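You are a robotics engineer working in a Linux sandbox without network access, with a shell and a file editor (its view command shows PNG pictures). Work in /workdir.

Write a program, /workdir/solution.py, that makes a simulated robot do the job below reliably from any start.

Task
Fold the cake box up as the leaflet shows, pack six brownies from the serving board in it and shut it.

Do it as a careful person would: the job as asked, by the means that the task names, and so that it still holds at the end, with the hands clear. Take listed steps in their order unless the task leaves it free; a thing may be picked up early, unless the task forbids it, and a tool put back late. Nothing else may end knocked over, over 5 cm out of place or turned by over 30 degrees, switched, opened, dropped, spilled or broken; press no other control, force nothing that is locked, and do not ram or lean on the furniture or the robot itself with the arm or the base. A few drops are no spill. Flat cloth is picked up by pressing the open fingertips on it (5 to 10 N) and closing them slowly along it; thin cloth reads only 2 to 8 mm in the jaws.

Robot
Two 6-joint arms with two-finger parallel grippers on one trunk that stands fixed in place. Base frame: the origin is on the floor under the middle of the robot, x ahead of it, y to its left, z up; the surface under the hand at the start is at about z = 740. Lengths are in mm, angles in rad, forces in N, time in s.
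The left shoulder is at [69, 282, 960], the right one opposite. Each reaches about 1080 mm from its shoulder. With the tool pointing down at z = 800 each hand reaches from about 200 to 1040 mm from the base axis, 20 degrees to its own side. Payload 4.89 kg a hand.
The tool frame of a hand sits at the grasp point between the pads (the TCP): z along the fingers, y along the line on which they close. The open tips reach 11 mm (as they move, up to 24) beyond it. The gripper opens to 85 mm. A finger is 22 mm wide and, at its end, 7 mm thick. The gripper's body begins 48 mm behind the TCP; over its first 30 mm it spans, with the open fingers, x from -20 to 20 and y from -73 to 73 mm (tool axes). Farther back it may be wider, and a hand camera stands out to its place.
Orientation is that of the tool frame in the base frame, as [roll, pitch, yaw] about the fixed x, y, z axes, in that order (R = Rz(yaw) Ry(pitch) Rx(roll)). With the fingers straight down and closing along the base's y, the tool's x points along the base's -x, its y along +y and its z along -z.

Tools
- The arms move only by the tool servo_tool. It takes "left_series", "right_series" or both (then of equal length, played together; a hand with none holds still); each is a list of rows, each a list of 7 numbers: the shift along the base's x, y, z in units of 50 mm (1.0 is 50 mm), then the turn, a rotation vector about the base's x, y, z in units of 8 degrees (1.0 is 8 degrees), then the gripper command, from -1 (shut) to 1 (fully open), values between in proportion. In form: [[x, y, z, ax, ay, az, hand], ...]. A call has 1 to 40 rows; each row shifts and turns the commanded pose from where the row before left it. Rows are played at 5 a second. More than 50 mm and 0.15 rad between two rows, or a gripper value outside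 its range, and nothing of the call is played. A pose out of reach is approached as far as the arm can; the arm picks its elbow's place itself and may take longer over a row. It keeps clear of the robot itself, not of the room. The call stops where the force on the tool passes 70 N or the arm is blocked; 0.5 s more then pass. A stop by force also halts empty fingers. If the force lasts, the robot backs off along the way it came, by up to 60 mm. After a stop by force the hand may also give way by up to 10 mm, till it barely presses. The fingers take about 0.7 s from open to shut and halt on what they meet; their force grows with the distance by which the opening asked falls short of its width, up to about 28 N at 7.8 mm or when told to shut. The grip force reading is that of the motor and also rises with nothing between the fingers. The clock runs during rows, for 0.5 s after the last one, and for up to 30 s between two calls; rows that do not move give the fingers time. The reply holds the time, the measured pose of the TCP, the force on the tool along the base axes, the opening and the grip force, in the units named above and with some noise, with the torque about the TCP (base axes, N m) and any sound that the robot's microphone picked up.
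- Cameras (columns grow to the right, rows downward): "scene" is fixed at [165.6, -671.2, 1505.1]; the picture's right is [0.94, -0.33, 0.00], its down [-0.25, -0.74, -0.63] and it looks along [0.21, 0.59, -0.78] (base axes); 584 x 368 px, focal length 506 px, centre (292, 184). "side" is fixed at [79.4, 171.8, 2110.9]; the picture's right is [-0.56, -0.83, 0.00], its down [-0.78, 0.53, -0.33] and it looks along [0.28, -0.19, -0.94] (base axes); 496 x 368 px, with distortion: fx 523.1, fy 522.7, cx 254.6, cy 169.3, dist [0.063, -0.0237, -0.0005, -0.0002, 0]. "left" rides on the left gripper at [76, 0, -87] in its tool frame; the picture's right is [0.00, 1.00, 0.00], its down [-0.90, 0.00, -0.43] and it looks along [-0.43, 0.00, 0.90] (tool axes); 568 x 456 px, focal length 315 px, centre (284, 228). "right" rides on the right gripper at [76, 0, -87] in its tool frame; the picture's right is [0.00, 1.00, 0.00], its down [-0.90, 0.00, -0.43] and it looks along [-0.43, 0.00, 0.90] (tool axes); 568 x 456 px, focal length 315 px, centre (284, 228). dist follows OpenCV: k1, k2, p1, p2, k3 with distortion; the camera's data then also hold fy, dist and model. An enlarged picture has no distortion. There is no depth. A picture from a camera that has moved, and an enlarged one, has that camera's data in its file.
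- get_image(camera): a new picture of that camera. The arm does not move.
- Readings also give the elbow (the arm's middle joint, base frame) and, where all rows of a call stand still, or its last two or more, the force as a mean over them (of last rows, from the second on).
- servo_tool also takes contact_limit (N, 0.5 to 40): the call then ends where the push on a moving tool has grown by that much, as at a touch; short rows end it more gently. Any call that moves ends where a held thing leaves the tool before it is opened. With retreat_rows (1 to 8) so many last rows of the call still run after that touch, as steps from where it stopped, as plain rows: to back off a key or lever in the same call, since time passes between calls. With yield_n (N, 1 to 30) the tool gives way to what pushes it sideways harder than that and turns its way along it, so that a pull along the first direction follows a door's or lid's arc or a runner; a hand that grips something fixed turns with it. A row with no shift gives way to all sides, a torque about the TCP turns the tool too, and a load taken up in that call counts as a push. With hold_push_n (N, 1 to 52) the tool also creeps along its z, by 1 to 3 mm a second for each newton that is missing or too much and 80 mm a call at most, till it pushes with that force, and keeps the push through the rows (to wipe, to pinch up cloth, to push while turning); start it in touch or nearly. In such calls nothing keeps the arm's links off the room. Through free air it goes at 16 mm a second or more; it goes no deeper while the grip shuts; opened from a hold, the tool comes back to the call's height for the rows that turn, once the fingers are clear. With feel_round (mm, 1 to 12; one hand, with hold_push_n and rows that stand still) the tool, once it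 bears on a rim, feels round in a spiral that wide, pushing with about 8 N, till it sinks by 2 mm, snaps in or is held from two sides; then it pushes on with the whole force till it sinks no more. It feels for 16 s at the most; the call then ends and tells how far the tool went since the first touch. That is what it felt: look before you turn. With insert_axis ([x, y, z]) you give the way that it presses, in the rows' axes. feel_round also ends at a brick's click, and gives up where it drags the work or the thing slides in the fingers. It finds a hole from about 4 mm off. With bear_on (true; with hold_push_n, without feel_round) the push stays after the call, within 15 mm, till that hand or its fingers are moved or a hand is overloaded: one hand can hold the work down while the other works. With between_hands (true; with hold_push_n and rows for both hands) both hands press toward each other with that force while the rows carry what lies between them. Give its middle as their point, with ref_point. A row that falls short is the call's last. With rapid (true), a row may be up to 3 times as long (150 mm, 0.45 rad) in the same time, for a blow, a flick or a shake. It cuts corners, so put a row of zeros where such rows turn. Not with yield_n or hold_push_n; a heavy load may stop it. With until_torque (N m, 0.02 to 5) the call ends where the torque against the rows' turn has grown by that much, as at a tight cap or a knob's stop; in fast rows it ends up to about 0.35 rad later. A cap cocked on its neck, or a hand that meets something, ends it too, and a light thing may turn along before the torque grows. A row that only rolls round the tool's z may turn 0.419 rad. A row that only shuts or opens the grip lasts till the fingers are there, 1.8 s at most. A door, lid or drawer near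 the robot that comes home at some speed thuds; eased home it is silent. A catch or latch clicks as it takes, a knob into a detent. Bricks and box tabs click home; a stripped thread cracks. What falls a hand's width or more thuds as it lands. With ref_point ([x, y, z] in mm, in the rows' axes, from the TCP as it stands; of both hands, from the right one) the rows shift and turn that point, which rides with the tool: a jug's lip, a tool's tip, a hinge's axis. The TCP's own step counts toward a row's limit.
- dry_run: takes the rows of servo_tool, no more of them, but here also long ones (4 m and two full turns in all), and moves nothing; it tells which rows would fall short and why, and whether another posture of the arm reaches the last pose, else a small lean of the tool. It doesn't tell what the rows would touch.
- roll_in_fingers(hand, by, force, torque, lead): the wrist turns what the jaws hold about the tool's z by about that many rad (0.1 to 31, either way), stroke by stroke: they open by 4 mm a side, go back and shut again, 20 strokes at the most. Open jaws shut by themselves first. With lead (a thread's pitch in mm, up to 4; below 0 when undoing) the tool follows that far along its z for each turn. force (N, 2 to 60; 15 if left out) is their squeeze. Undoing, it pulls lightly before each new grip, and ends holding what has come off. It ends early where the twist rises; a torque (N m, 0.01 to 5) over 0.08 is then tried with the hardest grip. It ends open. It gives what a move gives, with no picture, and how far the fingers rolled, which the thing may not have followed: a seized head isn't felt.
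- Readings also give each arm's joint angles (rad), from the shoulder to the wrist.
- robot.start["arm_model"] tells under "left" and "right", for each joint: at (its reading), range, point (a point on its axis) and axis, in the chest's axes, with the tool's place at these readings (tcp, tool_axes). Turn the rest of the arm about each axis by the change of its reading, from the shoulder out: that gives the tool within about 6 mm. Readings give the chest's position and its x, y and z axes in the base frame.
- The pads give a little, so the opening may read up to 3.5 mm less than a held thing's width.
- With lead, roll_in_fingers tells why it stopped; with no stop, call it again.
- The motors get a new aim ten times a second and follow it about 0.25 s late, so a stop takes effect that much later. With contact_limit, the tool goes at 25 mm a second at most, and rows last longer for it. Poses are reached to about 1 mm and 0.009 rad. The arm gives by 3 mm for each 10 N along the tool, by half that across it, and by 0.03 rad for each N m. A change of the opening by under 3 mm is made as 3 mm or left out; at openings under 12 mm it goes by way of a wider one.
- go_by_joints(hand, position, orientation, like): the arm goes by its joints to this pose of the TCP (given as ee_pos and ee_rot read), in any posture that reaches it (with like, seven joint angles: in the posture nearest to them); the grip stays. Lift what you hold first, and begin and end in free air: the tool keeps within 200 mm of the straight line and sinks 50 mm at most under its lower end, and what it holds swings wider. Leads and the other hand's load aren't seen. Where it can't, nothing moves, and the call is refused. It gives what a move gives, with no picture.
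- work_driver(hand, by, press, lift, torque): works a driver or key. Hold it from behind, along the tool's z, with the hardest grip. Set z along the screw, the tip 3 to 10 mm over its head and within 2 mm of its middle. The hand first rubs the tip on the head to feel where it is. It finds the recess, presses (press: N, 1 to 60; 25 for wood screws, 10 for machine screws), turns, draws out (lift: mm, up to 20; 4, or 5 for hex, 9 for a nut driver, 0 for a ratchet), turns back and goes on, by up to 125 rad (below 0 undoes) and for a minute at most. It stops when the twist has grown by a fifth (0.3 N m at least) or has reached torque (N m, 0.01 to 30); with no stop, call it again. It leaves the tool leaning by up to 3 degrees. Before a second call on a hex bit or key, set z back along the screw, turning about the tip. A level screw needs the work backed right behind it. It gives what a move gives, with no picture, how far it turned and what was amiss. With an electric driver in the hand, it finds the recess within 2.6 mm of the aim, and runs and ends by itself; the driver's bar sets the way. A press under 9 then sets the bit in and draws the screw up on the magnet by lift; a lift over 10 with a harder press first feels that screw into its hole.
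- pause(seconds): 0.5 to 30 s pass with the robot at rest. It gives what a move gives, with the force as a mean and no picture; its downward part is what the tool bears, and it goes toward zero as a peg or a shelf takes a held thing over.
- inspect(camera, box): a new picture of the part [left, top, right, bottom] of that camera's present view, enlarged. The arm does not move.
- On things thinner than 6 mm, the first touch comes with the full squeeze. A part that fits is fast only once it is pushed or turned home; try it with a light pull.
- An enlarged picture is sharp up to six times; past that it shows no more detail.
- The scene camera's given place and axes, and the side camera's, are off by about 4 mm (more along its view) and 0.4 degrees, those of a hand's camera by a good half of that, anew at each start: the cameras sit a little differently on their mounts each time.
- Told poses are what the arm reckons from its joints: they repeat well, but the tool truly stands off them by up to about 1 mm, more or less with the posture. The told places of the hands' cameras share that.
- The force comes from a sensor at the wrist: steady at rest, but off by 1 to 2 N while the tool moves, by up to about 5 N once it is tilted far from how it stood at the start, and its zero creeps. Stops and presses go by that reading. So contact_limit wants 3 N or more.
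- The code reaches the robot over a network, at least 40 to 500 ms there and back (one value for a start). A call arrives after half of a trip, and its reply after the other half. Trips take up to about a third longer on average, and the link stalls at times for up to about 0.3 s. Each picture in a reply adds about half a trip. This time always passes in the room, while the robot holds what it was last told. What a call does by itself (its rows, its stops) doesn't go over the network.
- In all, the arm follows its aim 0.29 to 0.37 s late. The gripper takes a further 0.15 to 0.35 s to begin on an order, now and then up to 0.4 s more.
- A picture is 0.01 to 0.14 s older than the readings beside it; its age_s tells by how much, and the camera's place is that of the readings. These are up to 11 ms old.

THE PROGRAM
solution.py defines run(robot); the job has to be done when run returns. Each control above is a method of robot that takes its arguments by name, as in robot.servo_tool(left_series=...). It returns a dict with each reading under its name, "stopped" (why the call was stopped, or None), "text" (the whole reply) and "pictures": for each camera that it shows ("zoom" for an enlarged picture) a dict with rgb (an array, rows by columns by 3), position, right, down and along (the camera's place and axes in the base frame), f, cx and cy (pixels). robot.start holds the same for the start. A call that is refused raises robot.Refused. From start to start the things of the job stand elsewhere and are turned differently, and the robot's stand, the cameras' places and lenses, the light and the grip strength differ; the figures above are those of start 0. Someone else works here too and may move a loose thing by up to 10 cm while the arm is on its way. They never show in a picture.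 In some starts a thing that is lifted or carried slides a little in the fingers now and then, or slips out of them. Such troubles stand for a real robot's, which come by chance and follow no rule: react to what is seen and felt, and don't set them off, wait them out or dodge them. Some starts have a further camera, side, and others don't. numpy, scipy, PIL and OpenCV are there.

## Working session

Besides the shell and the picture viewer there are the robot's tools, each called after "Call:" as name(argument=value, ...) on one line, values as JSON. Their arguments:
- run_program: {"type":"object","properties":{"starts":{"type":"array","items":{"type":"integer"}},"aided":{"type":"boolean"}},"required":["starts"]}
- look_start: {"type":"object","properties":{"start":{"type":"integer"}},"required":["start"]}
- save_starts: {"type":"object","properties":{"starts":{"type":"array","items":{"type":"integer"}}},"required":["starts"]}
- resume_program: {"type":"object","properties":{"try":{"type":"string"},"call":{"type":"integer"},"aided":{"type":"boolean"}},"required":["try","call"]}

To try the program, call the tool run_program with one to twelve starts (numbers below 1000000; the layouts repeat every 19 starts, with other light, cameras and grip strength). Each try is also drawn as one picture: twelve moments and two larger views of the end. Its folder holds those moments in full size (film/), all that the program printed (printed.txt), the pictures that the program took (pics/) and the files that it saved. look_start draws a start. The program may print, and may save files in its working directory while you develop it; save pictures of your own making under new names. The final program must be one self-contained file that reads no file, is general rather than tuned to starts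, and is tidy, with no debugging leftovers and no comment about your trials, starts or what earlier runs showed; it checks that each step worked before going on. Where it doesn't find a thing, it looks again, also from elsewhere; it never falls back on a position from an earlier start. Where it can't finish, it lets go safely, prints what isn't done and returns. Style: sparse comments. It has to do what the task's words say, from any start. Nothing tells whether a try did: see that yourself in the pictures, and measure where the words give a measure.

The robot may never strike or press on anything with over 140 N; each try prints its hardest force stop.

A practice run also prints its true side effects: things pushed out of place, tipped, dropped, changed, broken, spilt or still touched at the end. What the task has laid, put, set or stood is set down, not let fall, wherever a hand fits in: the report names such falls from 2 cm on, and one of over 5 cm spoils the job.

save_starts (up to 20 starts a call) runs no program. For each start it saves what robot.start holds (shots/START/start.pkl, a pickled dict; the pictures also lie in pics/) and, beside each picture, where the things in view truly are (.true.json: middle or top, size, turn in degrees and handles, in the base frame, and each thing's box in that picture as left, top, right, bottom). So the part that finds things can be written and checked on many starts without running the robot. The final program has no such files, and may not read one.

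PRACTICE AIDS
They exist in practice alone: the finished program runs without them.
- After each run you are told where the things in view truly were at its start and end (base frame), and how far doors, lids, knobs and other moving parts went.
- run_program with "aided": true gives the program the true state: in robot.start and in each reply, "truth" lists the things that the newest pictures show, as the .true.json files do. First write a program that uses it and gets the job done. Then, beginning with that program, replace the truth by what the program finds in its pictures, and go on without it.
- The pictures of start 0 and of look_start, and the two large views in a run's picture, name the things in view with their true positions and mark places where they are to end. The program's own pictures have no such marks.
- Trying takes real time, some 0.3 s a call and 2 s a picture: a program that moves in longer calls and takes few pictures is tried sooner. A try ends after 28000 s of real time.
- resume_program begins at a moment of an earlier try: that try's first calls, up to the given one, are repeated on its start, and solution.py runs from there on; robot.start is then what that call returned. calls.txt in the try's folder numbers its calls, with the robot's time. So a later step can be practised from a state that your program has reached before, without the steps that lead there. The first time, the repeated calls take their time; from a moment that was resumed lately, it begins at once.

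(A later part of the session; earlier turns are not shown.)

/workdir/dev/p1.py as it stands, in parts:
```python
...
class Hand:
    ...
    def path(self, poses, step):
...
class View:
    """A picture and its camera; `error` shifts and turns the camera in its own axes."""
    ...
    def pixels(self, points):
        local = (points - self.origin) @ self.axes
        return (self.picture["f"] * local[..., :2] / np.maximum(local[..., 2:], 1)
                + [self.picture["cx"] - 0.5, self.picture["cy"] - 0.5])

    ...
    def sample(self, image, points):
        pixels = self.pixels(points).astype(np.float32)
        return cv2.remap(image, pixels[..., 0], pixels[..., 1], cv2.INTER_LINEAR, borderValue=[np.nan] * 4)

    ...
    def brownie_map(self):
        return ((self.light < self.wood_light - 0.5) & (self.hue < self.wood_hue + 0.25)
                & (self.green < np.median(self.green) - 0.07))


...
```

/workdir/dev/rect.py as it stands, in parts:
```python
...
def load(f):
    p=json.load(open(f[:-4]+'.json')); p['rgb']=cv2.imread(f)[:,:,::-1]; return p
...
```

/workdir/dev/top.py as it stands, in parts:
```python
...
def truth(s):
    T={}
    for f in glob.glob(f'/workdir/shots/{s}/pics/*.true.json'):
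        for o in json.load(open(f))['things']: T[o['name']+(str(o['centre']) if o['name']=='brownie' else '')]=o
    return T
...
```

```bash
cd /workdir/dev; for f in e15 e16 e18 e19 tv mock top; do echo "------ $f"; cat $f.py; done; cat mk.sh
```

```text
------ e15
def lidframe(b,F):
    l=b.parts['cake box lid']; c=A([*l['centre'][:2],740.]); return c
def run(robot):
    b=Bot(robot); F=W(b); a,h=F.A,F.Bh
    b.go(**{a:F.tip([0,-120,90],DOWN,NEAR,0)})
    rise(b,h); holder(b,F,h,[0,110],[0,1],n=30)
    Y=[0,1,0]
    def tip(t,pre=4,e=24):
        C=A([86.6,1.5])+(174.6-pre)*A([-cd(t),sd(t)])+e*A([sd(t),cd(t)])
        return F.tip([0,C[0]-11,C[1]],DOWN,Y,0)
    b.go(**{a:[F.tip([0,-115,90],DOWN,Y,0),tip(0,-10)]}); f0=meanf(b,a)
    for ts in ([0],[5,10,15],[20,25,30,35,40,45],[50,55,60,65,70],[75,80,85,90],[80,70,60,50,40]):
        b.go(**{a:[tip(t) for t in ts]},step=8); print(ts[-1],F.B.T@(meanf(b,a)-f0),b.parts['cake box']['tilt'],b.angles().get('back wall'),b.angles().get('lid'))
    b.go(**{a:[tip(40,-25),F.tip([0,-60,220],DOWN,Y,0)]}); show(b,'tipped',['side'])
    rise(b,h); show(b,'free',['side'])
    def keep(b,F): pass
    global refresh
    refresh=keep
    b.go(**{a:F.tip([100,-20,240],DOWN,NEAR,0),h:F.tip([0,260,100],lean(33,[0,1]),NEAR,0)})
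    for s in (1,-1):
        holder(b,F,h,[-42*s,245],[-0.3*s,0.9],n=50)
        b.go(**{a:F.tip([130*s,190,220],DOWN,NEAR,0)})
        lift(b,F,a,[77*s,190,0],[s,0,0],31.5,tail=[(-8,21),(-17,20),(-23,15),(-26,9),(-28,2)])
        b.go(**{a:F.tip([130*s,100,240],DOWN,NEAR,0)}); rise(b,h); show(b,'wing',['side'])
------ e16
def run(robot):
    b=Bot(robot); F=W(b); refresh(b,F); a,h=F.A,F.Bh
    p,R=b.cmd[h]; b.go(**{h:(p+A([0,0,40]),R)},step=2); b.go(**{h:(p+A([0,0,160])+F.B[:,1]*60,R)},step=15,hold=2); b.cmd[h]=b.pose(h)
    b.go(**{h:F.tip([130,270,180],DOWN,NEAR,0)}); show(b,'free',['side']); refresh(b,F)
    z=lean(33,[0,-1]); arc=lambda t,s=78:F.tip([0,86.6+s*cd(t),s*sd(t)+7],z,NEAR,0)
    b.go(**{a:[F.tip([0,100,160],z,NEAR,0),arc(45)]}); b.go(**{a:[arc(t) for t in (35,25,15,5)]},step=5)
    b.go(**{a:F.tip([0,164.6,-2],z,NEAR,0)},contact_limit=3,step=1.5)
    b.go(**{a:b.cmd[a]},hold=5,hold_push_n=50,bear_on=True,insert_axis=[0,0,-1]); show(b,'held',[h]); refresh(b,F)
    for s in (-1,1):
        lift(b,F,h,[77*s,220,0],[s,0,0],31.5,tail=[(-8,21),(-17,20),(-23,15),(-26,9),(-28,2)]); refresh(b,F)
        b.go(**{h:[F.tip([115*s,260,90],DOWN,NEAR,0)]})
    Y=[0,1,0]
    b.go(**{h:F.tip([0,340,90],DOWN,Y,0)}); b.pic(h)
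    lift(b,F,h,[0,288.8,0],[0,1,0],30.2,x=Y,tail=[(-1,20)])
    b.go(**{h:F.tip([60,400,160],DOWN,NEAR,0)})
    p,R=b.cmd[a]; b.go(**{a:(p+A([0,0,20]),R)},step=4); b.cmd[a]=b.pose(a); b.go(**{a:[arc(t) for t in (15,25,35,45)]+[F.tip([0,60,160],z,NEAR,0)]},step=5)
    show(b,'end',['side',a])
------ e18
def run(robot):
    b=Bot(robot); F=W(b); refresh(b,F); a,h=F.A,F.Bh
    b.go(**{a:F.tip([-150,-60,230],DOWN,NEAR,50),h:F.tip([60,330,220],DOWN,NEAR,0)}); b.pic('side'); L=list(b.brown)
    for c in (a,'scene'):
        b.pic(c); L+=[o for o in b.brown if all(np.linalg.norm(A(o['centre'])-p['centre'])>10 for p in L)]
    L.sort(key=lambda o:(F.B.T@(A(o['centre'])-F.c))[1]); print(len(L))
    spots=[(x,y) for y in (-29,31) for x in (-44,0,44)]
    for o,(x,y),w in zip(L,spots,(37.5,37,36.5,36,35.5,35)):
        p=F.B.T@(A(o['centre'])-F.c); d=F.B.T@A([cd(o['yaw']),sd(o['yaw']),0]); t=(np.degrees(np.arctan2(d[1],d[0]))+45)%90-45; X=[cd(t),sd(t),0]
        T=lambda z,g:F.tip([p[0],p[1],z],DOWN,X,g,tip=22)
        b.go(**{a:[T(70,50),T(13,50)]},step=30); f0=meanf(b,a); b.go(**{a:T(13,w)},hold=5); w1,g1=b.last[a+'_gripper_width'],b.last[a+'_grasp_force']
        b.go(**{a:T(62,w)},step=15); f1=meanf(b,a)-f0
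        if w==37: b.pic(a)
        U=lambda z,g:F.tip([x,y,z],DOWN,NEAR,g,tip=22)
        b.go(**{a:[U(62,w),U(14,w)]},step=25); b.go(**{a:U(8.3,w)},step=3,hold=2); f2=meanf(b,a)-f0
        b.go(**{a:U(8.3,46)},hold=3); b.go(**{a:U(70,46)},step=20)
        print(w,w1,g1,f1,f2)
    b.go(**{a:F.tip([-40,0,170],DOWN,NEAR,46)}); b.pic(a); print([F.B.T@(A(o['centre'])-F.c) for o in b.brown])
------ e19
PACK=True
def jaws(F,P,O,x=0):
    """inner tip corners in the (y,z) plane"""
    P,O=A(P,float),A(O,float); d=O-P; w=np.linalg.norm(d); d=d*np.sign(d[0])/w; m=(P+O)/2
    return F.tip([x,*m],[0,d[1],-d[0]],NEAR,w,tip=tip_reach(w))
def jaw(F,P,lam,w,s=1):
    m=A(P,float)+w/2*A([s*cd(lam),-sd(lam)])
    return F.tip([0,*m],lean(lam,[0,s]),NEAR,w,tip=tip_reach(w))
def run(robot):
    b=Bot(robot); F=W(b); refresh(b,F); a,h=F.A,F.Bh
    if PACK:
        b.go(**{a:F.tip([0,-150,130],DOWN,NEAR,0)})
        p=F.B.T@(A([760,-194,759])-F.c); d=F.B.T@A([cd(-81),sd(-81),0]); t=(np.degrees(np.arctan2(d[1],d[0]))+45)%90-45; X=[cd(t),sd(t),0]; w=34
        T=lambda z,g:F.tip([p[0],p[1],z],DOWN,X,g,tip=22); U=lambda z,g:F.tip([44,31,z],DOWN,NEAR,g,tip=22)
        b.go(**{h:[T(200,50),T(70,50),T(13,50)]},step=30); b.go(**{h:T(13,w)},hold=5); print(b.last[h+'_gripper_width'],b.last[h+'_grasp_force'])
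        b.go(**{h:[T(62,w),F.tip([-130,31,62],DOWN,NEAR,w,tip=22),U(62,w),U(14,w)]},step=25); b.go(**{h:U(8.3,w)},step=3,hold=2)
        b.go(**{h:U(8.3,46)},hold=3); b.go(**{h:[U(70,46),U(220,0),F.tip([0,350,220],DOWN,NEAR,0)]},step=30)
    fa,fh=meanf(b,a),meanf(b,h)
    def rep(t):
        f=F.B.T@(meanf(b,a)-fa); g=F.B.T@(A(b.last[h+'_mean force'])-fh); d=b.angles(); bx=b.parts['cake box']
        print(t,f,g,' '.join('%s=%.1f'%(k,d[k]) for k in ('back wall','lid','lid flap','left lid wing','right lid wing') if k in d),(F.B.T[:2,:2]@(A(bx['centre'][:2])-F.c[:2])),bx['tilt'])
    z=lean(42,[0,-1]); T=lambda zz:F.tip([0,-77,zz],z,NEAR,0)
    b.go(**{a:[T(110),T(56)]}); b.go(**{a:T(40)},contact_limit=3,step=1.5); print(F.loc(b,a))
    b.go(**{a:b.cmd[a]},hold=5,hold_push_n=25,bear_on=True,insert_axis=[0,0,-1])
    Hb=A([86.6,1.5]); Hl=A([86.6,40.5])
    b.go(**{h:[jaw(F,(350,140),35,0),jaw(F,(330,45),35,0)]}); b.pic('side')
    b.go(**{h:[jaw(F,Hb+185*A([cd(t),sd(t)])+[8*t/90,0],35,0) for t in range(14,91,4)]},step=12); rep('up')
    on=lambda th,s,o:Hl+s*A([cd(th),sd(th)])+o*A([sd(th),-cd(th)])
    b.go(**{h:[jaw(F,on(t,145-(t-90)*.5,8),35,0) for t in range(94,123,4)]},step=8); rep('122')
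    b.go(**{h:[jaw(F,on(t,s,o),35,w) for t,s,o,w in ((128,120,7,20),(134,105,6,45),(140,88,4,70),(146,72,3,82),(149,60,2,82))]},step=5); rep('149')
    p,R=b.cmd[a]; b.go(**{a:[(p+A([0,0,14]),R),(p+A([0,0,22])-F.B[:,1]*30,R),(p+A([0,0,70])-F.B[:,1]*60,R)]},step=8); b.cmd[a]=b.pose(a); rep('free')
    b.go(**{h:[jaws(F,on(t,60,1.5),(y,25)) for t,y in ((156,95),(158,87))]},step=3); rep('158')
    def corner(ph,al,pre=0,dz=0):
        e=A([-cd(ph),sd(ph)]); n=A([sd(ph),cd(ph)]); Hf=Hl+163.2*e
        return jaws(F,Hf-30*e+(1.5+dz)*n,Hf+18*(e*cd(al)-n*sd(al))+(1.5-pre)*(e*sd(al)+n*cd(al))+dz*n)
    b.go(**{a:[corner(22,35,0,50),corner(22,35,0,10)]}); rep('over')
    b.go(**{a:[corner(21,35),corner(20,50)]},step=3); rep('on')
    for ph,al,pre in ((19,75,2),(18,103,5),(13,103,5),(9,103,5)):
        b.go(**{a:corner(ph,al,pre)},step=2,hold=2); rep((ph,al))
    b.go(**{a:jaw(F,on(171,133,1.5),5,60,-1)},step=3,hold=2); rep('off')
    b.go(**{a:jaw(F,on(180,133,-2),5,60,-1)},step=2,hold=2); rep('home')
    b.go(**{a:jaw(F,on(180,133,40),5,60,-1)},step=4); rep('A up')
    b.go(**{h:[jaws(F,on(158,60,1.5),(100,25)),jaws(F,on(158,60,1.5)+[0,80],(100,105))]},step=6); rep('B up')
    b.note(robot.pause(seconds=20)); rep('later'); b.pic(a); b.pic(h)
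------ tv
import sys,pickle,time; sys.path.insert(0,'/workdir/dev')
from p1 import *
from top import truth
np.set_printoptions(precision=1,suppress=True,linewidth=200)
for s in range(19):
    st=pickle.load(open(f'/workdir/shots/{s}/start.pkl','rb')); T=truth(s); bx=T['cake box']
    V={c:View(st['pictures'][c]) for c in ('scene','left','right')}
    t=time.time(); sc,F=search(list(V.values()),BLANK,Frame(600,0,0),420,range(0,360,3))
    out='%d sc %.2f %s %.1f t%.1f'%(s,sc,F.origin[:2]-bx['centre'][:2],wrap(F.heading-bx['yaw']-90),time.time()-t)
    for c,v in V.items():
        G,_,seen=fit([v],F,BLANK); out+=' | %s %s %.1f n%d f%.0f'%(c[:2],G.origin[:2]-bx['centre'][:2],wrap(G.heading-bx['yaw']-90),seen.sum(),firmness(BLANK,seen))
    br=np.array([o['centre'] for o in T.values() if o['name']=='brownie'])
    for c,v in V.items():
        B=find_brownies(v,lambda p:8); d=np.array([np.linalg.norm(br[:,:2]-b.origin[:2],axis=1).min() for b in B]); out+=' %d+%d'%((d<12).sum(),(d>=12).sum())
    print(out)
------ mock
import sys,pickle,json,numpy as np,importlib.util,traceback
from scipy.spatial.transform import Rotation as Rot
A=np.array
def truth(s):
    t={}
    for cam in ['scene','side','left','right']:
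        for o in json.load(open(f'/workdir/shots/{s}/pics/000_{cam}.true.json'))['things']: t[o['name']+(str(o['centre']) if o['name']=='brownie' else '')]=o
    return list(t.values())
class Mock:
    class Refused(Exception): pass
    def __init__(s,n,S):
        s.start=pickle.load(open(f'/workdir/shots/{n}/start.pkl','rb')); s.start['truth']=truth(n); s.S=S
        s.arm={h:S.Arm(s.start['arm_model'][h],A([0,0,960.])) for h in ('left','right')}
        s.q={h:A(s.start[h+'_joint angles'])[S.Arm.J] for h in s.arm}; s.g={h:85 for h in s.arm}
        s.P={h:(A(s.start[h+'_ee_pos']),Rot.from_euler('xyz',s.start[h+'_ee_rot']).as_matrix()) for h in s.arm}
    def rep(s):
        r={'stopped':None,'text':'','time':0,'truth':s.start['truth'],'pictures':{'x':None}}
        for h in s.arm:
            r[h+'_ee_pos']=s.P[h][0]; r[h+'_ee_rot']=Rot.from_matrix(s.P[h][1]).as_euler('xyz'); r[h+'_gripper_width']=s.g[h]; r[h+'_grasp_force']=0
            r[h+'_joint angles']=np.insert(s.q[h],2,0); r[h+'_contact_force']=r[h+'_mean force']=r[h+'_moment']=[0,0,0]
        return r
    def servo_tool(s,**k):
        for h in s.arm:
            for r in k.get(h+'_series',[]):
                s.P[h]=(s.P[h][0]+A(r[:3])*50,Rot.from_rotvec(np.radians(8)*A(r[3:6])).as_matrix()@s.P[h][1]); s.g[h]=(r[6]+1)*42.5
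                s.q[h],e=s.arm[h].ik(s.q[h],*s.P[h])
        return s.rep()
    def pause(s,**k): return s.rep()
    get_image=inspect=pause
if __name__=='__main__':
    import io,contextlib
    sp=importlib.util.spec_from_file_location('S','/workdir/solution.py'); S=importlib.util.module_from_spec(sp); sp.loader.exec_module(S)
    for n in sys.argv[1:]:
        o=io.StringIO()
        with contextlib.redirect_stdout(o):
            try: S.run(Mock(int(n),S))
            except Exception as e: print('CHECK EXC',[(f.name,f.lineno,f.line[:70]) for f in traceback.extract_tb(e.__traceback__) if f.name not in('go','check','<module>')],repr(e))
        print(n,'\n'.join(l for l in o.getvalue().split('\n') if l.startswith('CHECK')))
------ top
import sys,cv2,json,glob,pickle,numpy as np
A=np.array
def proj(p,X):
    d=X-A(p['position']); z=d@A(p['along']); z=np.where(z>1,z,np.nan)
    return p['cx']+p['f']*(d@A(p['right']))/z, p['cy']+p['f']*(d@A(p['down']))/z
def truth(s):
    T={}
    for f in glob.glob(f'/workdir/shots/{s}/pics/*.true.json'):
        for o in json.load(open(f))['things']: T[o['name']+(str(o['centre']) if o['name']=='brownie' else '')]=o
    return T
if __name__=='__main__':
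    ims=[]
    for s in range(19):
        T=truth(s); br=A([o['centre'][:2] for o in T.values() if o['name']=='brownie'])
        c=br.mean(0); d=np.linalg.svd(br-c)[2][0]; d*=np.sign(d[1]); n=A([d[1],-d[0]])
        U,V=np.meshgrid(np.arange(520,-520,-3.4),np.arange(200,-560,-3.4)); P=c+U[...,None]*d+V[...,None]*n
        P=np.dstack([P,np.full(U.shape,741.)]); p=pickle.load(open(f'shots/{s}/start.pkl','rb'))['pictures']['scene']
        u,v=proj(p,P); im=cv2.remap(np.ascontiguousarray(p['rgb']),u.astype('f'),v.astype('f'),cv2.INTER_LINEAR)
        px=lambda q:(int((520-(q-c)@d)/3.4),int((200-(q-c)@n)/3.4))
        for q in ([60,420],[60,-420]): cv2.circle(im,px(A(q)),4,(0,0,255),-1)
        cv2.line(im,px(A([0,0])),px(A([900,0])),(0,255,0))
        for k in (-300,-400): cv2.line(im,px(c+k*n-400*d),px(c+k*n-300*d),(255,0,0))
        cv2.putText(im,str(s),(3,14),0,.5,(255,255,0),2); ims.append(im)
    ims.append(ims[0]*0)
    cv2.imwrite('/tmp/m.png',np.vstack([np.hstack(ims[i:i+5]) for i in range(0,20,5)])[:,:,::-1])
#!/bin/bash
cd /workdir/dev; cat "$@" > ../solution.py
```

```bash
cd /workdir/dev; cut -c1-260 lib0.py
```

```text
import numpy as np, pickle, cv2, re
from scipy.spatial.transform import Rotation as Rot
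np.set_printoptions(precision=1, suppress=True, linewidth=200)
A=np.array
def unit(v): v=A(v,float); return v/np.linalg.norm(v)
def rot(axis,deg): return Rot.from_rotvec(unit(axis)*np.radians(deg)).as_matrix()
def tool(z,x):
    z=unit(z); x=A(x,float); x=unit(x-z*(x@z)); return np.c_[x,np.cross(z,x),z]
def cmd_of(w): return float(np.clip(w/42.5-1,-1,1))
class Bot:
    def __init__(s,robot):
        s.r=robot; s.last=dict(robot.start); s.grip={}; s.cmd={}; s.parts={}; s.n=0
        if 'left_ee_pos' not in s.last: s.last.update(robot.pause(seconds=0.5))
        for h in ('left','right'):
            s.grip[h]=s.last[h+'_gripper_width']; s.cmd[h]=s.pose(h)
            if s.grip[h]<3: s.grip[h]=0
            if s.grip[h]>84: s.grip[h]=85
        s.note(robot.start)
        s.arm={h:Arm(ARM[h],A([0,0,960.])) for h in ('left','right')}
    def check(s,ser):
        q={h:A(s.last[h+'_joint angles'])[Arm.J] for h in s.arm}; P=dict(s.cmd); g=dict(s.grip); worst=(1e9,0); lim=9; err=0
        for i in range(len(next(iter(ser.values())))):
            for h in ser:
                r=ser[h][i]; P[h]=(P[h][0]+A(r[:3])*50,Rot.from_rotvec(np.radians(8)*A(r[3:6])).as_matrix()@P[h][1]); g[h]=(r[6]+1)*42.5
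                q[h],e=s.arm[h].ik(q[h],*P[h]); err=max(err,e); lim=min(lim,s.arm[h].margin(q[h]))
            worst=min(worst,(clearance(*[s.arm[h].caps(q[h],g[h]) for h in q]),i))
        if worst[0]<12 or lim<0.05 or err>1: print('CHECK call',s.n,'clear %.0f row %d'%worst,'lim %.2f err %.1f'%(lim,err))
        if worst[0]<0 or lim<0 or err>5: raise RuntimeError('unsafe')
    def note(s,r):
        s.last.update(r)
        t=r.get('truth')
        if t:
            for o in t: s.parts[o['name']]=dict(o,n=s.n)
            s.brown=[o for o in t if o['name']=='brownie']
    def pose(s,h): return A(s.last[h+'_ee_pos'],float), Rot.from_euler('xyz',s.last[h+'_ee_rot']).as_matrix()
    def force(s,h): return A(s.last[h+'_contact_force'],float)
    def rows(s,h,way,step,turn):
        p,R=s.cmd[h]; g=s.grip[h]; out=[]; idx=[]
        for j,w in enumerate(way):
            q,Q=A(w[0],float),w[1]; g2=w[2] if len(w)>2 else g
            rv=Rot.from_matrix(Q@R.T).as_rotvec()
            n=max(1,int(np.ceil(max(np.linalg.norm(q-p)/step,np.linalg.norm(rv)/turn)-1e-6)))
            for i in range(n): out.append([*((q-p)/n/50),*(np.degrees(rv)/n/8),cmd_of(g+(g2-g)*(i+1)/n)])
            p,R,g=q,Q,g2; idx+=[j]*n
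        return out,(p,R),g,idx
    def go(s,step=45,turn=0.14,hold=0,**kw):
        ways={h:kw.pop(h) for h in ('left','right') if h in kw}
        ways={h:[w] if isinstance(w,tuple) else list(w) for h,w in ways.items()}
        for attempt in range(6):
            ser={}; end={}; idx={}
            for h,w in ways.items():
                ser[h],e,g,idx[h]=s.rows(h,w,step,turn); end[h]=(e,g)
            n=max(len(v) for v in ser.values())+hold
            for h in ser: ser[h]+= [[0]*6+[ser[h][-1][6]]]*(n-len(ser[h]))
            s.check(ser)
            for i in range(0,n,40):
                r=s.r.servo_tool(**{h+'_series':[[float(x) for x in row] for row in v[i:i+40]] for h,v in ser.items()},**kw)
                s.n+=1; s.note(r)
                if r['stopped']: break
            for h,(e,g) in end.items():
                s.grip[h]=g
                s.cmd[h]=s.pose(h) if (r['stopped'] or 'hold_push_n' in kw or 'yield_n' in kw) else e
            snd=[l for l in r['text'].split('\n') if 'sound' in l or 'click' in l]
            if snd: print('SOUND',snd)
            if not (r['stopped'] and 'left the tool' in r['stopped']): break
            k=i+int(re.search(r'row (\d+)',r['stopped']).group(1))-1
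            print('left-tool',k)
            for h in ways:
                s.grip[h]=(ser[h][k][6]+1)*42.5; ways[h]=ways[h][idx[h][min(k,len(idx[h])-1)]:]
        if r['stopped'] and 'as much as was asked' not in r['stopped']: print('STOP',r['stopped'])
        s.reply=r
        if getattr(s,'log',None): s.log(s)
        return r
    def pic(s,cam,box=None):
        r=s.r.get_image(camera=cam) if box is None else s.r.inspect(camera=cam,box=box)
        s.n+=1; s.note(r); return list(r['pictures'].values())[0]
    def box(s):
        b=s.parts['cake box']; return A([*b['centre'][:2],740.]),rot([0,0,1],b['yaw'])
    def angles(s): return {k[9:]:v['now'] for k,v in s.parts.items() if 'now' in v and v['n']==s.n and 'cake' in k}
TIP=23.7
class Fr:
    def __init__(s,c,B): s.c,s.B=c,B
    def tip(s,p,z,x,g=None,tip=TIP):
        R=s.B@tool(z,x); q=s.c+s.B@A(p,float)-R[:,2]*tip
        return (q,R) if g is None else (q,R,g)
    def loc(s,b,h,tip=TIP):
        p,R=b.pose(h); return s.B.T@(p+R[:,2]*tip-s.c)
def meanf(b,h):
    r=b.r.pause(seconds=0.6); b.note(r); return A(r[h+'_mean force'])
def press(b,F,h,p,z,x,depth=5,g=0):
    b.go(**{h:[F.tip([p[0],p[1],40],z,x,g),F.tip([p[0],p[1],14],z,x,g)]})
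    b.go(**{h:F.tip([p[0],p[1],-2],z,x,g)},contact_limit=3,step=1.5)
    q=F.loc(b,h)
    b.go(**{h:F.tip([p[0],p[1],q[2]-depth],z,x,g)},step=2)
    print('press',q,meanf(b,h))
    return q
def bear(b,F,h,p,z,x,n=25,g=0):
    b.go(**{h:[F.tip([p[0],p[1],40],z,x,g),F.tip([p[0],p[1],14],z,x,g)]})
    b.go(**{h:F.tip([p[0],p[1],-2],z,x,g)},contact_limit=3,step=1.5)
    q=F.loc(b,h)
    b.go(**{h:b.cmd[h]},hold=5,hold_push_n=n,bear_on=True,insert_axis=[0,0,-1])
    print('bear',q,F.loc(b,h),meanf(b,h))
    return q
class W(Fr):
    """work frame: x near, y lid"""
    def __init__(s,b):
        c,B=b.box(); s.c=c; s.B=B.copy(); s.sx=1
        if B[:,0]@c*1>0 and (B[:2,0]@c[:2])>0: s.B[:,0]*=-1; s.sx=-1
        s.A,s.Bh=('left','right') if s.sx>0 else ('right','left')
    def tip(s,p,z,x,g=None,tip=TIP):
        R=tool(s.B@A(z,float),s.B@A(x,float)); q=s.c+s.B@A(p,float)-R[:,2]*tip
        return (q,R) if g is None else (q,R,g)
def lean(deg,d):
    d=unit([d[0],d[1],0]); t=np.radians(deg); return -d*np.sin(t)+A([0,0,-np.cos(t)])
SH={'left':'L','right':'R','side':'side','front':'f','back':'b','ear':'e','wall':'w','top':'top','inner':'in','lid':'lid','wing':'wing','flap':'flap'}
def show(b,tag,cams=('side',)):
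    d={}
    for c in cams:
        b.pic(c); d.update(b.angles())
    bx=b.parts['cake box']
    print(tag,' '.join(''.join(SH[w] for w in k.split())+'=%.1f'%v for k,v in sorted(d.items()) if abs(v)>0.5),bx['centre'],bx['yaw'],bx['tilt'])
    return d
def sd(a): return np.sin(np.radians(a))
def cd(a): return np.cos(np.radians(a))
def flift(b,F,h,hinge,out,L,z,x,off=6.5,N=15,T=6,top=48):
    hinge=A(hinge,float); out=A(out,float); up=A([0,0,1.])
    at=lambda r,zz: F.tip(hinge+out*(r+off)+up*zz,z,x,0)
    b.go(**{h:[at(L+6,50),at(L+6,5)]})
    f0=meanf(b,h)
    b.go(**{h:at(L+6,-3)},contact_limit=3,step=1.5); z0=F.loc(b,h)[2]
    b.go(**{h:at(L+6,z0)})
    b.go(**{h:at(L-5,z0)},step=1.5,hold=3)
    for i in range(3):
        f=(meanf(b,h)-f0)@(F.B@out); r=(F.loc(b,h)-hinge)@out-off; rc=(F.B.T@(b.cmd[h][0]+b.cmd[h][1][:,2]*TIP-F.c)-hinge)@out-off
        print(' pre',round(z0,1),round(f,1),round(r,1),round(rc,1))
        if abs(f-N)<2: break
        b.go(**{h:at(rc-(N-f)*0.5,z0)},step=1.5)
    way=[]
    for a in range(4,top+1,4):
        t=T*min(a/16,1); fx=N*cd(a)+t*sd(a); fz=t*cd(a)-N*sd(a)
        way.append(at(rc-L*(1-cd(a))-0.5*(fx-f),z0+L*sd(a)+1.5*(1-cd(a))+0.3*fz))
    b.go(**{h:way},step=3)
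    print(' top',F.loc(b,h),F.B.T@(meanf(b,h)-f0))
    return r-L,z0,f0

ARM={'left': {'at': [-0.06213, 0.26354, 0.0, 1.61809, 1.88199, 1.56957, -0.06266], 'range': [[-2.96706, 2.96706], [-1.65806, 1.95477], [0.0, 0.0], [0.03491, 2.86234], [-1.15192, 4.76475], [-2.96706, 2.96706], [-3.05433, 3.05433]], 'point': [[60.0, 420.0, 0.0],
def turn(axis, rad):
    x, y, z = axis
    K = np.array([[0, -z, y], [z, 0, -x], [-y, x, 0]])
    return np.eye(3) + np.sin(rad) * K + (1 - np.cos(rad)) * K @ K
def seg_dist(P, Q):
    p, d1 = P[:, None, 0], (P[:, 1] - P[:, 0])[:, None]
    q, d2 = Q[None, :, 0], (Q[:, 1] - Q[:, 0])[None]
    r = p - q
    a, e = (d1 * d1).sum(-1) + 1e-9, (d2 * d2).sum(-1) + 1e-9
    b, c, f = (d1 * d2).sum(-1), (d1 * r).sum(-1), (d2 * r).sum(-1)
    s = np.clip((b * f - c * e) / np.maximum(a * e - b * b, 1e-6), 0, 1)
    t = np.clip((b * s + f) / e, 0, 1)
    s = np.clip((b * t - c) / a, 0, 1)
    return np.linalg.norm(r + d1 * s[..., None] - d2 * t[..., None], axis=-1)
def tip_reach(w): return float(np.interp(w,[0,20,45,65,85],[23.7,23.5,21.5,17.5,11]))
def hand_caps(w):
    t=tip_reach(w); y=w/2; k=np.interp(w,[0,45,85],[0,.5,1])
    caps=[((0,0,-80),(0,0,-270),42),((40,0,-120),(80,0,-100),25),((-43,0,-92),(-43,0,-110),22)]
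    for s in (-1,1):
        caps+=[((0,s*(y+3),t-8),(0,s*(y+5),t-42),12),((0,s*(y+18),t-52),(0,s*(53+12*k),-62-22*k),17),((0,s*(y+5),t-45),(0,s*20,-70),19)]
    return A([c[:2] for c in caps],float),A([c[2] for c in caps],float)
class Arm:
    J=[0,1,3,4,5,6]
    def __init__(s,m,chest):
        s.q0=A(m['at'])[s.J]; s.lim=A(m['range'])[s.J]; s.pt=A(m['point'])[s.J]+chest
        s.ax=A([unit(v) for v in A(m['axis'])[s.J]]); s.tcp=A(m['tcp'])+chest
        u,_,v=np.linalg.svd(A(m['tool_axes']).T); s.R0=u@v
    def fk(s,q):
        R=np.eye(3); t=np.zeros(3); pts=[]; axs=[]
        for i in range(6):
            pts.append(R@s.pt[i]+t); axs.append(R@s.ax[i])
            Q=turn(s.ax[i],q[i]-s.q0[i]); t=t+R@(s.pt[i]-Q@s.pt[i]); R=R@Q
        return R@s.tcp+t,R@s.R0,A(pts),A(axs)
    def ik(s,q,p,R):
        q=A(q,float)
        for _ in range(30):
            p1,R1,pts,axs=s.fk(q)
            e=np.r_[p-p1,300*Rot.from_matrix(R@R1.T).as_rotvec()]
            if np.linalg.norm(e)<0.3: break
            Jm=np.r_[np.cross(axs,p1-pts).T,300*axs.T]
            dq=Jm.T@np.linalg.solve(Jm@Jm.T+25*np.eye(6),e)
            q=q+dq*min(1,0.3/np.abs(dq).max())
        return q,np.linalg.norm(e)
    def caps(s,q,w):
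        p,R,pt,ax=s.fk(q); H,r=hand_caps(w)
        n=ax[1]*np.sign(ax[1]@(pt[1]-pt[0])); el=pt[2]+n*((pt[1]-pt[2])@n)
        arm=[(pt[4]-ax[4]*15*np.sign(ax[4]@(p-pt[4])),pt[4]+ax[4]*100*np.sign(ax[4]@(p-pt[4]))),(pt[4],pt[3]-n*15),(pt[3],pt[2]),(pt[2],el+n*15),(el,pt[1])]
        return np.r_[H@R.T+p,A(arm)],np.r_[r,45,45,45,62,60]
    def margin(s,q): return np.minimum(q-s.lim[:,0],s.lim[:,1]-q).min()
def clearance(c1,c2): return (seg_dist(c1[0],c2[0])-c1[1][:,None]-c2[1][None]).min()
```

View /workdir/start0/pics/000_scene.png

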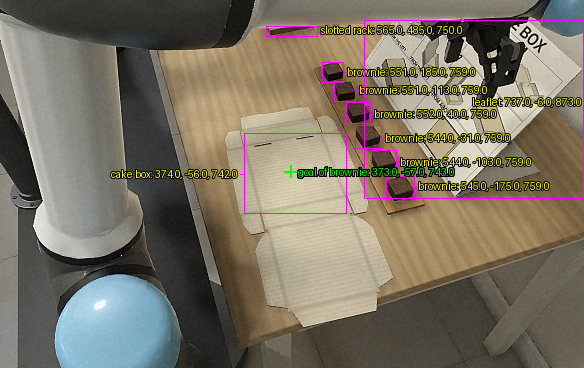

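```bash
cd /workdir; python dev/top.py; ls runs/042_start4 runs/042_start4/pics runs/041_start4/pics; tail -40 runs/042_start4/printed.txt | cut -c1-200
```

```text
runs/041_start4/pics:
271_left.json
271_left.png
273_side.json
273_side.png
274_left.json
274_left.png
275_scene.json
275_scene.png
292_left.json
292_left.png

runs/042_start4:
calls.txt
film
film.png
pics
printed.txt
solution.py

runs/042_start4/pics:
345_side.json
345_side.png
382_left.json
382_left.png
383_right.json
383_right.png
34.3 1.9
[ -0.2 -76.8  46. ]
up [ 4.4  0.4 22.9] [-2.7  1.6  0.4] lid=6.8 lid flap=49.3 left lid wing=94.7 right lid wing=94.7 [0. 0.] 0
122 [ 3.9  0.3 22.7] [-2.6  1.5  1.7] lid=29.3 lid flap=49.3 left lid wing=94.7 right lid wing=94.6 [0. 0.] 0
149 [ 3.5  1.1 25.1] [-2.8  1.1  2.4] back wall=90.6 lid=56.7 lid flap=49.2 right lid wing=94.6 [-1. -0.] 0
free [ 1.2  0.6 -0.5] [-2.5  1.3  2. ] back wall=90.6 lid=57.1 lid flap=49.2 left lid wing=94.7 right lid wing=94.6 [-1. -0.] 0
158 [ 1.1  0.6 -0.4] [-3.2  1.8  1.7] back wall=90.6 lid=65.0 lid flap=49.1 left lid wing=94.7 right lid wing=94.6 [-0.9 -3. ] 0
over [0.1 0.1 0.4] [-2.5  1.4  1.6] back wall=90.6 lid=64.8 lid flap=49.1 left lid wing=94.7 right lid wing=94.6 [-0.9 -3. ] 0
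on [ 0.4 -0.8  0.9] [-2.6  1.   0.3] back wall=89.3 lid=70.5 lid flap=50.5 right lid wing=94.6 [-0.9 -3. ] 0
(19, 75) [-0.7 -2.   1. ] [-2.4  3.1 -0.5] back wall=84.6 lid=77.7 lid flap=63.7 right lid wing=94.6 [-0.9 -2. ] 0
(18, 103) [ 0.2 -5.8  1.8] [-2.   6.8 -0.3] back wall=84.6 lid=78.3 lid flap=100.4 right lid wing=94.4 [-1. -1.] 0
(13, 103) [ 1.  -5.1  1. ] [-1.9  6.4 -0.1] back wall=85.4 lid=82.4 lid flap=104.6 right lid wing=94.0 [-1. -1.] 0
(9, 103) [ 0.9 -5.6  1. ] [-2.1  6.3 -0.1] back wall=85.9 lid=85.8 lid flap=106.5 right lid wing=93.8 [-1. -1.] 0
off [ 0.5  0.1 -0.1] [-2.2  1.3  0.6] back wall=86.0 lid=86.8 lid flap=88.5 right lid wing=93.8 [-0.9 -3. ] 0
home [ 0.3 -0.2  0.9] [-2.1  1.2  0.6] back wall=86.9 lid=94.7 lid flap=84.7 right lid wing=93.7 [-0.9 -3. ] 0
A up [ 0.1 -0.1 -0.5] [-2.1  1.1  0.6] back wall=86.9 lid=94.7 lid flap=84.7 right lid wing=93.7 [-0.9 -3. ] 0
B up [ 0.1 -0.1 -0.4] [-1.7  0.7  0.1] back wall=86.9 lid=94.7 lid flap=84.7 right lid wing=93.7 [-0.9 -3. ] 0
later [ 0.1 -0.2 -0.5] [-1.7  0.7  0. ] back wall=86.9 lid=94.7 lid flap=84.7 right lid wing=93.7 [-0.9 -3. ] 0
```

View /tmp/m.png

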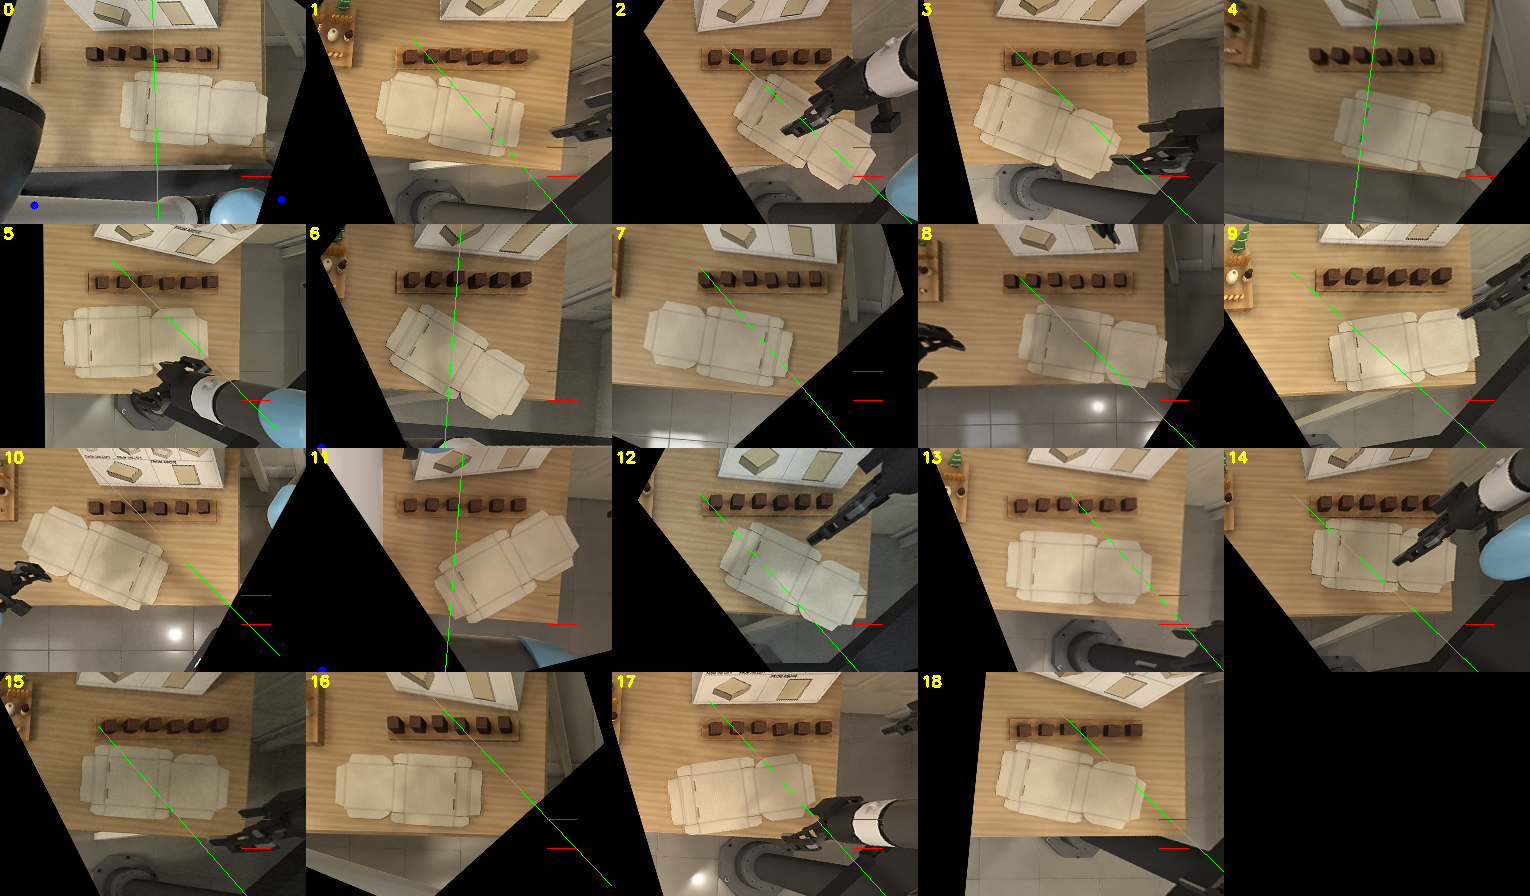

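```bash
cd /workdir/dev; cat > tb.py <<'EOF'
import sys,pickle,time; sys.path.insert(0,'/workdir/dev')
from p1 import *
from top import truth
np.set_printoptions(precision=2,suppress=True,linewidth=200)
ims=[]
for s in range(19):
    st=pickle.load(open(f'/workdir/shots/{s}/start.pkl','rb')); T=truth(s)
    br=np.array([o['centre'] for o in T.values() if o['name']=='brownie'],float)
    out='%2d'%s
    for c in ('scene','left','right'):
        v=View(st['pictures'][c]); P=(br+[0,0,11])[:,None]+np.array([[0,0,0],[6,6,0],[-6,6,0],[6,-6,0],[-6,-6,0]])
        f=lambda im:np.nanmedian(v.sample(im,P)) if np.isfinite(v.sample(im,P)).any() else np.nan
        out+=' | %s l%.2f h%.2f g%.2f (wg %.2f med %.2f) wl %.0f'%(c[0],f(v.light)-v.wood_light,f(v.hue)-v.wood_hue,f(v.green),np.median(v.green[(abs(v.light-v.wood_light)<.2)&(v.hue<v.wood_hue+.08)]),np.median(v.green),np.exp(v.wood_light))
        if s in (0,4,11,12):
            im=np.array(v.picture['rgb']).copy(); im[v.brownie_map()]=(255,0,255); ims.append(cv2.resize(im,(480,360)))
    print(out)
cv2.imwrite('/tmp/m.png',np.vstack([np.hstack(ims[i:i+3]) for i in range(0,12,3)])[:,:,::-1])
EOF
python tb.py 2>/dev/null
```

```text
 0 | s l-0.72 h-0.09 g-0.05 (wg 0.08 med 0.05) wl 134 | l l-0.73 h-0.03 g-0.03 (wg 0.09 med 0.08) wl 108 | r l-0.58 h0.01 g-0.05 (wg 0.08 med 0.05) wl 123
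 1 | s l-0.70 h-0.23 g-0.04 (wg 0.09 med 0.04) wl 126 | l l-0.79 h-0.20 g-0.05 (wg 0.08 med 0.04) wl 134 | r l-0.62 h0.09 g-0.06 (wg 0.08 med 0.04) wl 148
 2 | s l-0.85 h-0.16 g-0.06 (wg 0.06 med 0.02) wl 123 | l l-0.91 h-0.11 g-0.05 (wg 0.06 med 0.04) wl 128 | r l-0.57 h0.07 g-0.06 (wg 0.06 med 0.03) wl 126
 3 | s l-0.75 h-0.16 g0.02 (wg 0.07 med 0.04) wl 123 | l l-0.93 h-0.14 g-0.05 (wg 0.05 med 0.04) wl 111 | r l-0.61 h0.06 g-0.05 (wg 0.07 med 0.05) wl 127
 4 | s l-0.53 h-0.21 g0.04 (wg 0.08 med 0.04) wl 104 | l l-0.69 h-0.04 g-0.05 (wg 0.08 med 0.07) wl 122 | r l-0.86 h-0.09 g-0.04 (wg 0.08 med 0.04) wl 141
 5 | s l-0.85 h-0.10 g-0.03 (wg 0.09 med 0.05) wl 137 | l l-0.98 h-0.12 g-0.04 (wg 0.07 med 0.06) wl 123 | r l-1.07 h0.29 g0.02 (wg 0.08 med 0.05) wl 124
 6 | s l-0.91 h-0.16 g-0.03 (wg 0.07 med 0.05) wl 111 | l l-0.86 h-0.05 g-0.05 (wg 0.06 med 0.05) wl 117 | r l-0.89 h-0.12 g-0.06 (wg 0.06 med 0.04) wl 93
 7 | s l-0.89 h-0.10 g-0.05 (wg 0.07 med 0.04) wl 123 | l l-0.96 h-0.14 g-0.08 (wg 0.05 med 0.02) wl 152 | r l-0.52 h0.06 g-0.07 (wg 0.03 med 0.01) wl 148
 8 | s l-0.76 h-0.12 g-0.06 (wg 0.06 med 0.02) wl 108 | l l-0.91 h-0.11 g-0.05 (wg 0.07 med 0.05) wl 127 | r l-1.04 h0.16 g0.00 (wg 0.08 med 0.06) wl 116
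 9 | s l-0.94 h-0.14 g-0.04 (wg 0.09 med 0.05) wl 159 | l l-0.96 h-0.11 g-0.04 (wg 0.06 med 0.03) wl 135 | r l-0.63 h0.04 g-0.04 (wg 0.08 med 0.05) wl 127
10 | s l-0.75 h-0.12 g-0.05 (wg 0.08 med 0.04) wl 134 | l l-0.84 h-0.14 g-0.03 (wg 0.09 med 0.05) wl 143 | r l-0.73 h-0.03 g-0.04 (wg 0.08 med 0.06) wl 144
11 | s l-0.85 h-0.16 g-0.07 (wg 0.05 med 0.02) wl 110 | l l-0.67 h0.01 g-0.06 (wg 0.07 med 0.06) wl 123 | r l-0.78 h-0.11 g-0.03 (wg 0.09 med 0.06) wl 114
12 | s l-0.87 h-0.13 g-0.05 (wg 0.08 med 0.05) wl 130 | l l-0.88 h-0.13 g-0.05 (wg 0.07 med 0.05) wl 102 | r l-0.52 h0.05 g-0.05 (wg 0.06 med 0.03) wl 102
13 | s l-0.77 h-0.12 g-0.06 (wg 0.07 med 0.02) wl 138 | l l-0.83 h-0.14 g-0.06 (wg 0.06 med 0.01) wl 145 | r l-0.77 h-0.06 g-0.06 (wg 0.07 med 0.04) wl 167
14 | s l-0.75 h-0.16 g0.01 (wg 0.07 med 0.03) wl 120 | l l-0.91 h-0.14 g-0.03 (wg 0.08 med 0.07) wl 115 | r l-0.50 h0.07 g-0.05 (wg 0.06 med 0.04) wl 114
15 | s l-0.89 h-0.18 g-0.03 (wg 0.10 med 0.06) wl 98 | l l-1.02 h-0.18 g-0.02 (wg 0.09 med 0.06) wl 113 | r l-0.21 h0.20 g-0.01 (wg 0.10 med 0.08) wl 119
16 | s l-0.84 h-0.09 g-0.03 (wg 0.09 med 0.06) wl 117 | l l-0.90 h-0.15 g-0.03 (wg 0.08 med 0.05) wl 104 | r l-0.46 h0.11 g-0.04 (wg 0.08 med 0.06) wl 104
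17 | s l-0.83 h-0.14 g-0.05 (wg 0.08 med 0.03) wl 130 | l l-0.92 h-0.17 g-0.04 (wg 0.07 med 0.04) wl 118 | r l-0.63 h0.03 g-0.04 (wg 0.08 med 0.05) wl 150
18 | s l-0.81 h-0.10 g-0.05 (wg 0.08 med 0.03) wl 135 | l l-0.93 h-0.12 g-0.03 (wg 0.09 med 0.05) wl 145 | r l-0.78 h0.27 g0.01 (wg 0.09 med 0.06) wl 116
```

View /tmp/m.png

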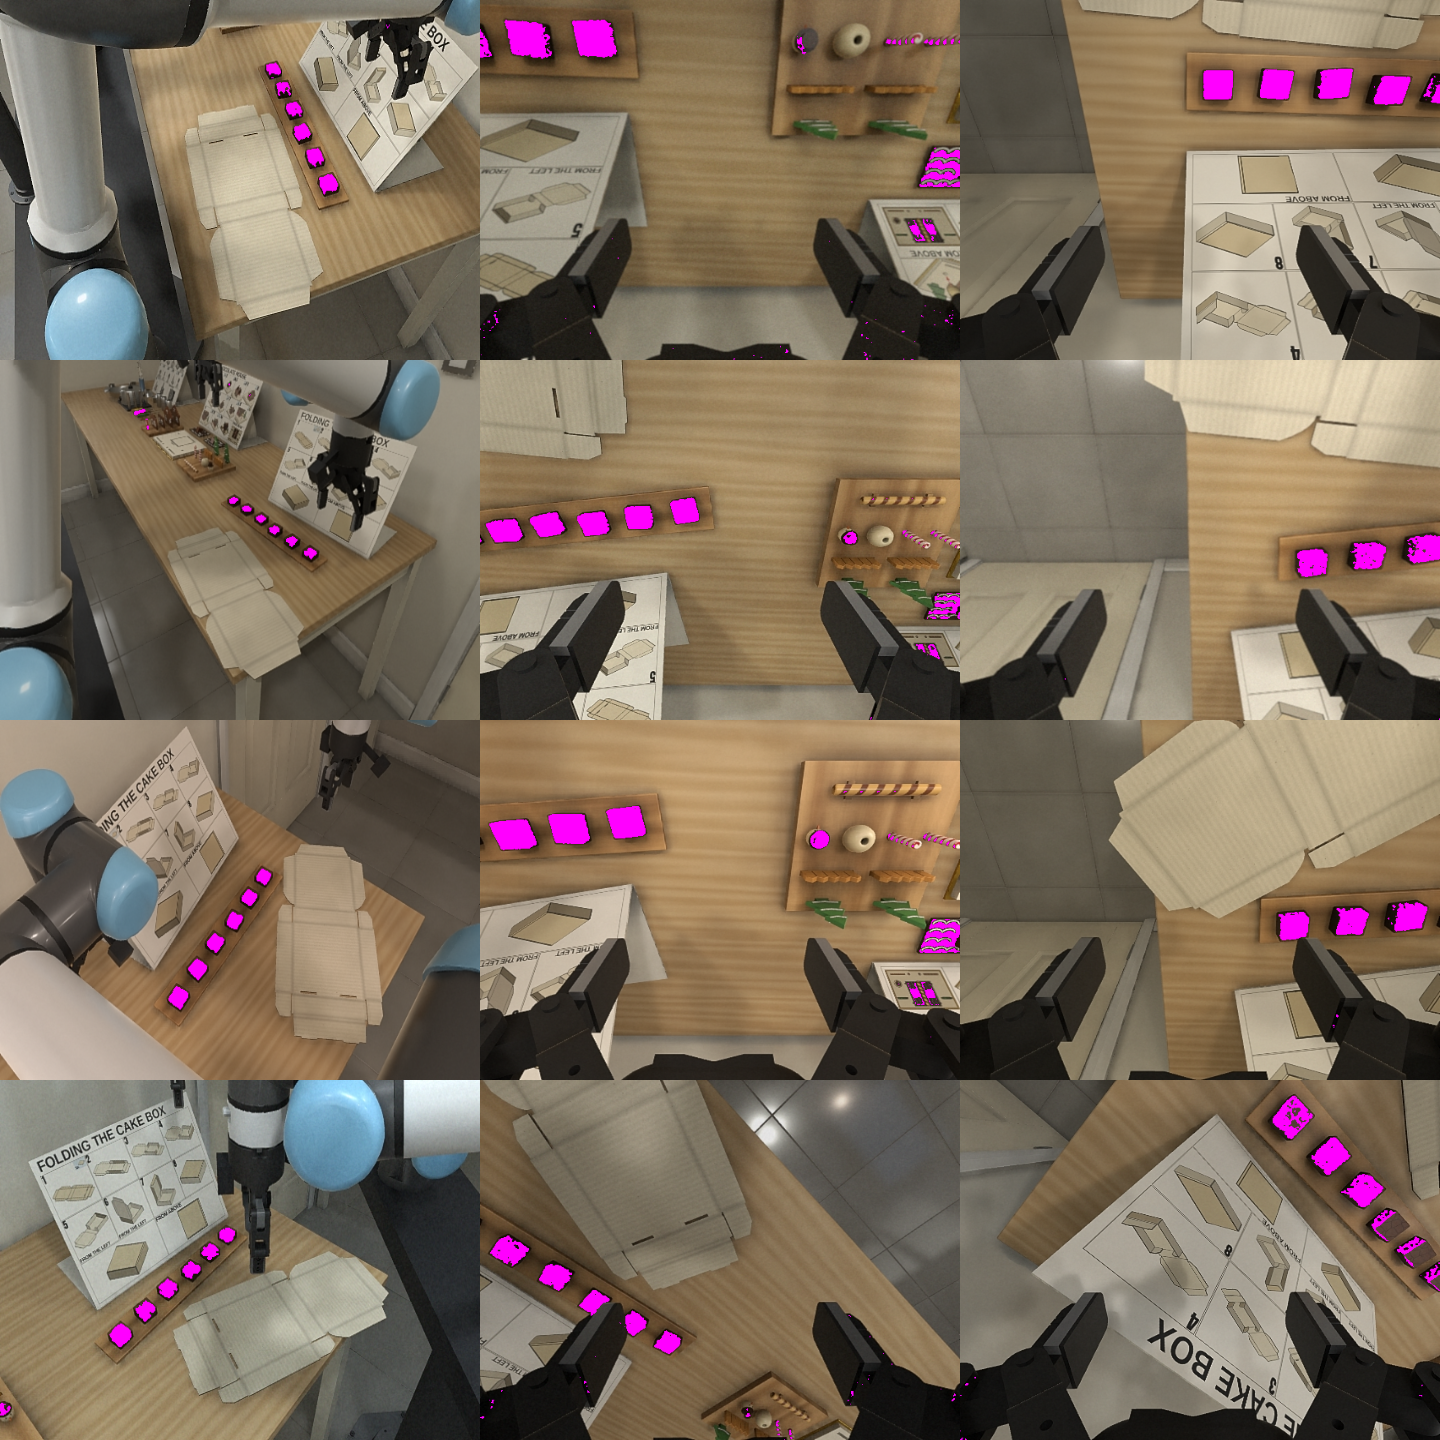

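```bash
cd /workdir/dev; cat > tb2.py <<'EOF'
import sys,pickle,time; sys.path.insert(0,'/workdir/dev')
from p1 import *
from top import truth
ims=[]
for s,c in [(0,'left'),(0,'right'),(4,'right'),(12,'right'),(12,'left'),(15,'right'),(14,'right'),(7,'left'),(4,'scene'),(15,'scene')]:
    st=pickle.load(open(f'/workdir/shots/{s}/start.pkl','rb')); T=truth(s)
    br=np.array([o['centre'] for o in T.values() if o['name']=='brownie'],float)
    v=View(st['pictures'][c]); px=v.pixels(br); h,w=v.light.shape
    ok=(px[:,0]>20)&(px[:,0]<w-20)&(px[:,1]>20)&(px[:,1]<h-20); m=np.median(px[ok],0).astype(int)
    x0=np.clip(m[0]-90,0,w-180); y0=np.clip(m[1]-55,0,h-110)
    a=np.array(v.picture['rgb'])[y0:y0+110,x0:x0+180]
    g=np.clip((v.green[y0:y0+110,x0:x0+180]+.12)*1000,0,255).astype('u1')
    ims.append(np.hstack([cv2.resize(a,None,fx=2,fy=2,interpolation=cv2.INTER_CUBIC),cv2.resize(np.dstack([g]*3),None,fx=2,fy=2)]))
cv2.imwrite('/tmp/m.png',np.vstack([np.hstack(ims[i:i+2]) for i in range(0,10,2)])[:,:,::-1])
EOF
python tb2.py
```

```text
(no output)
```

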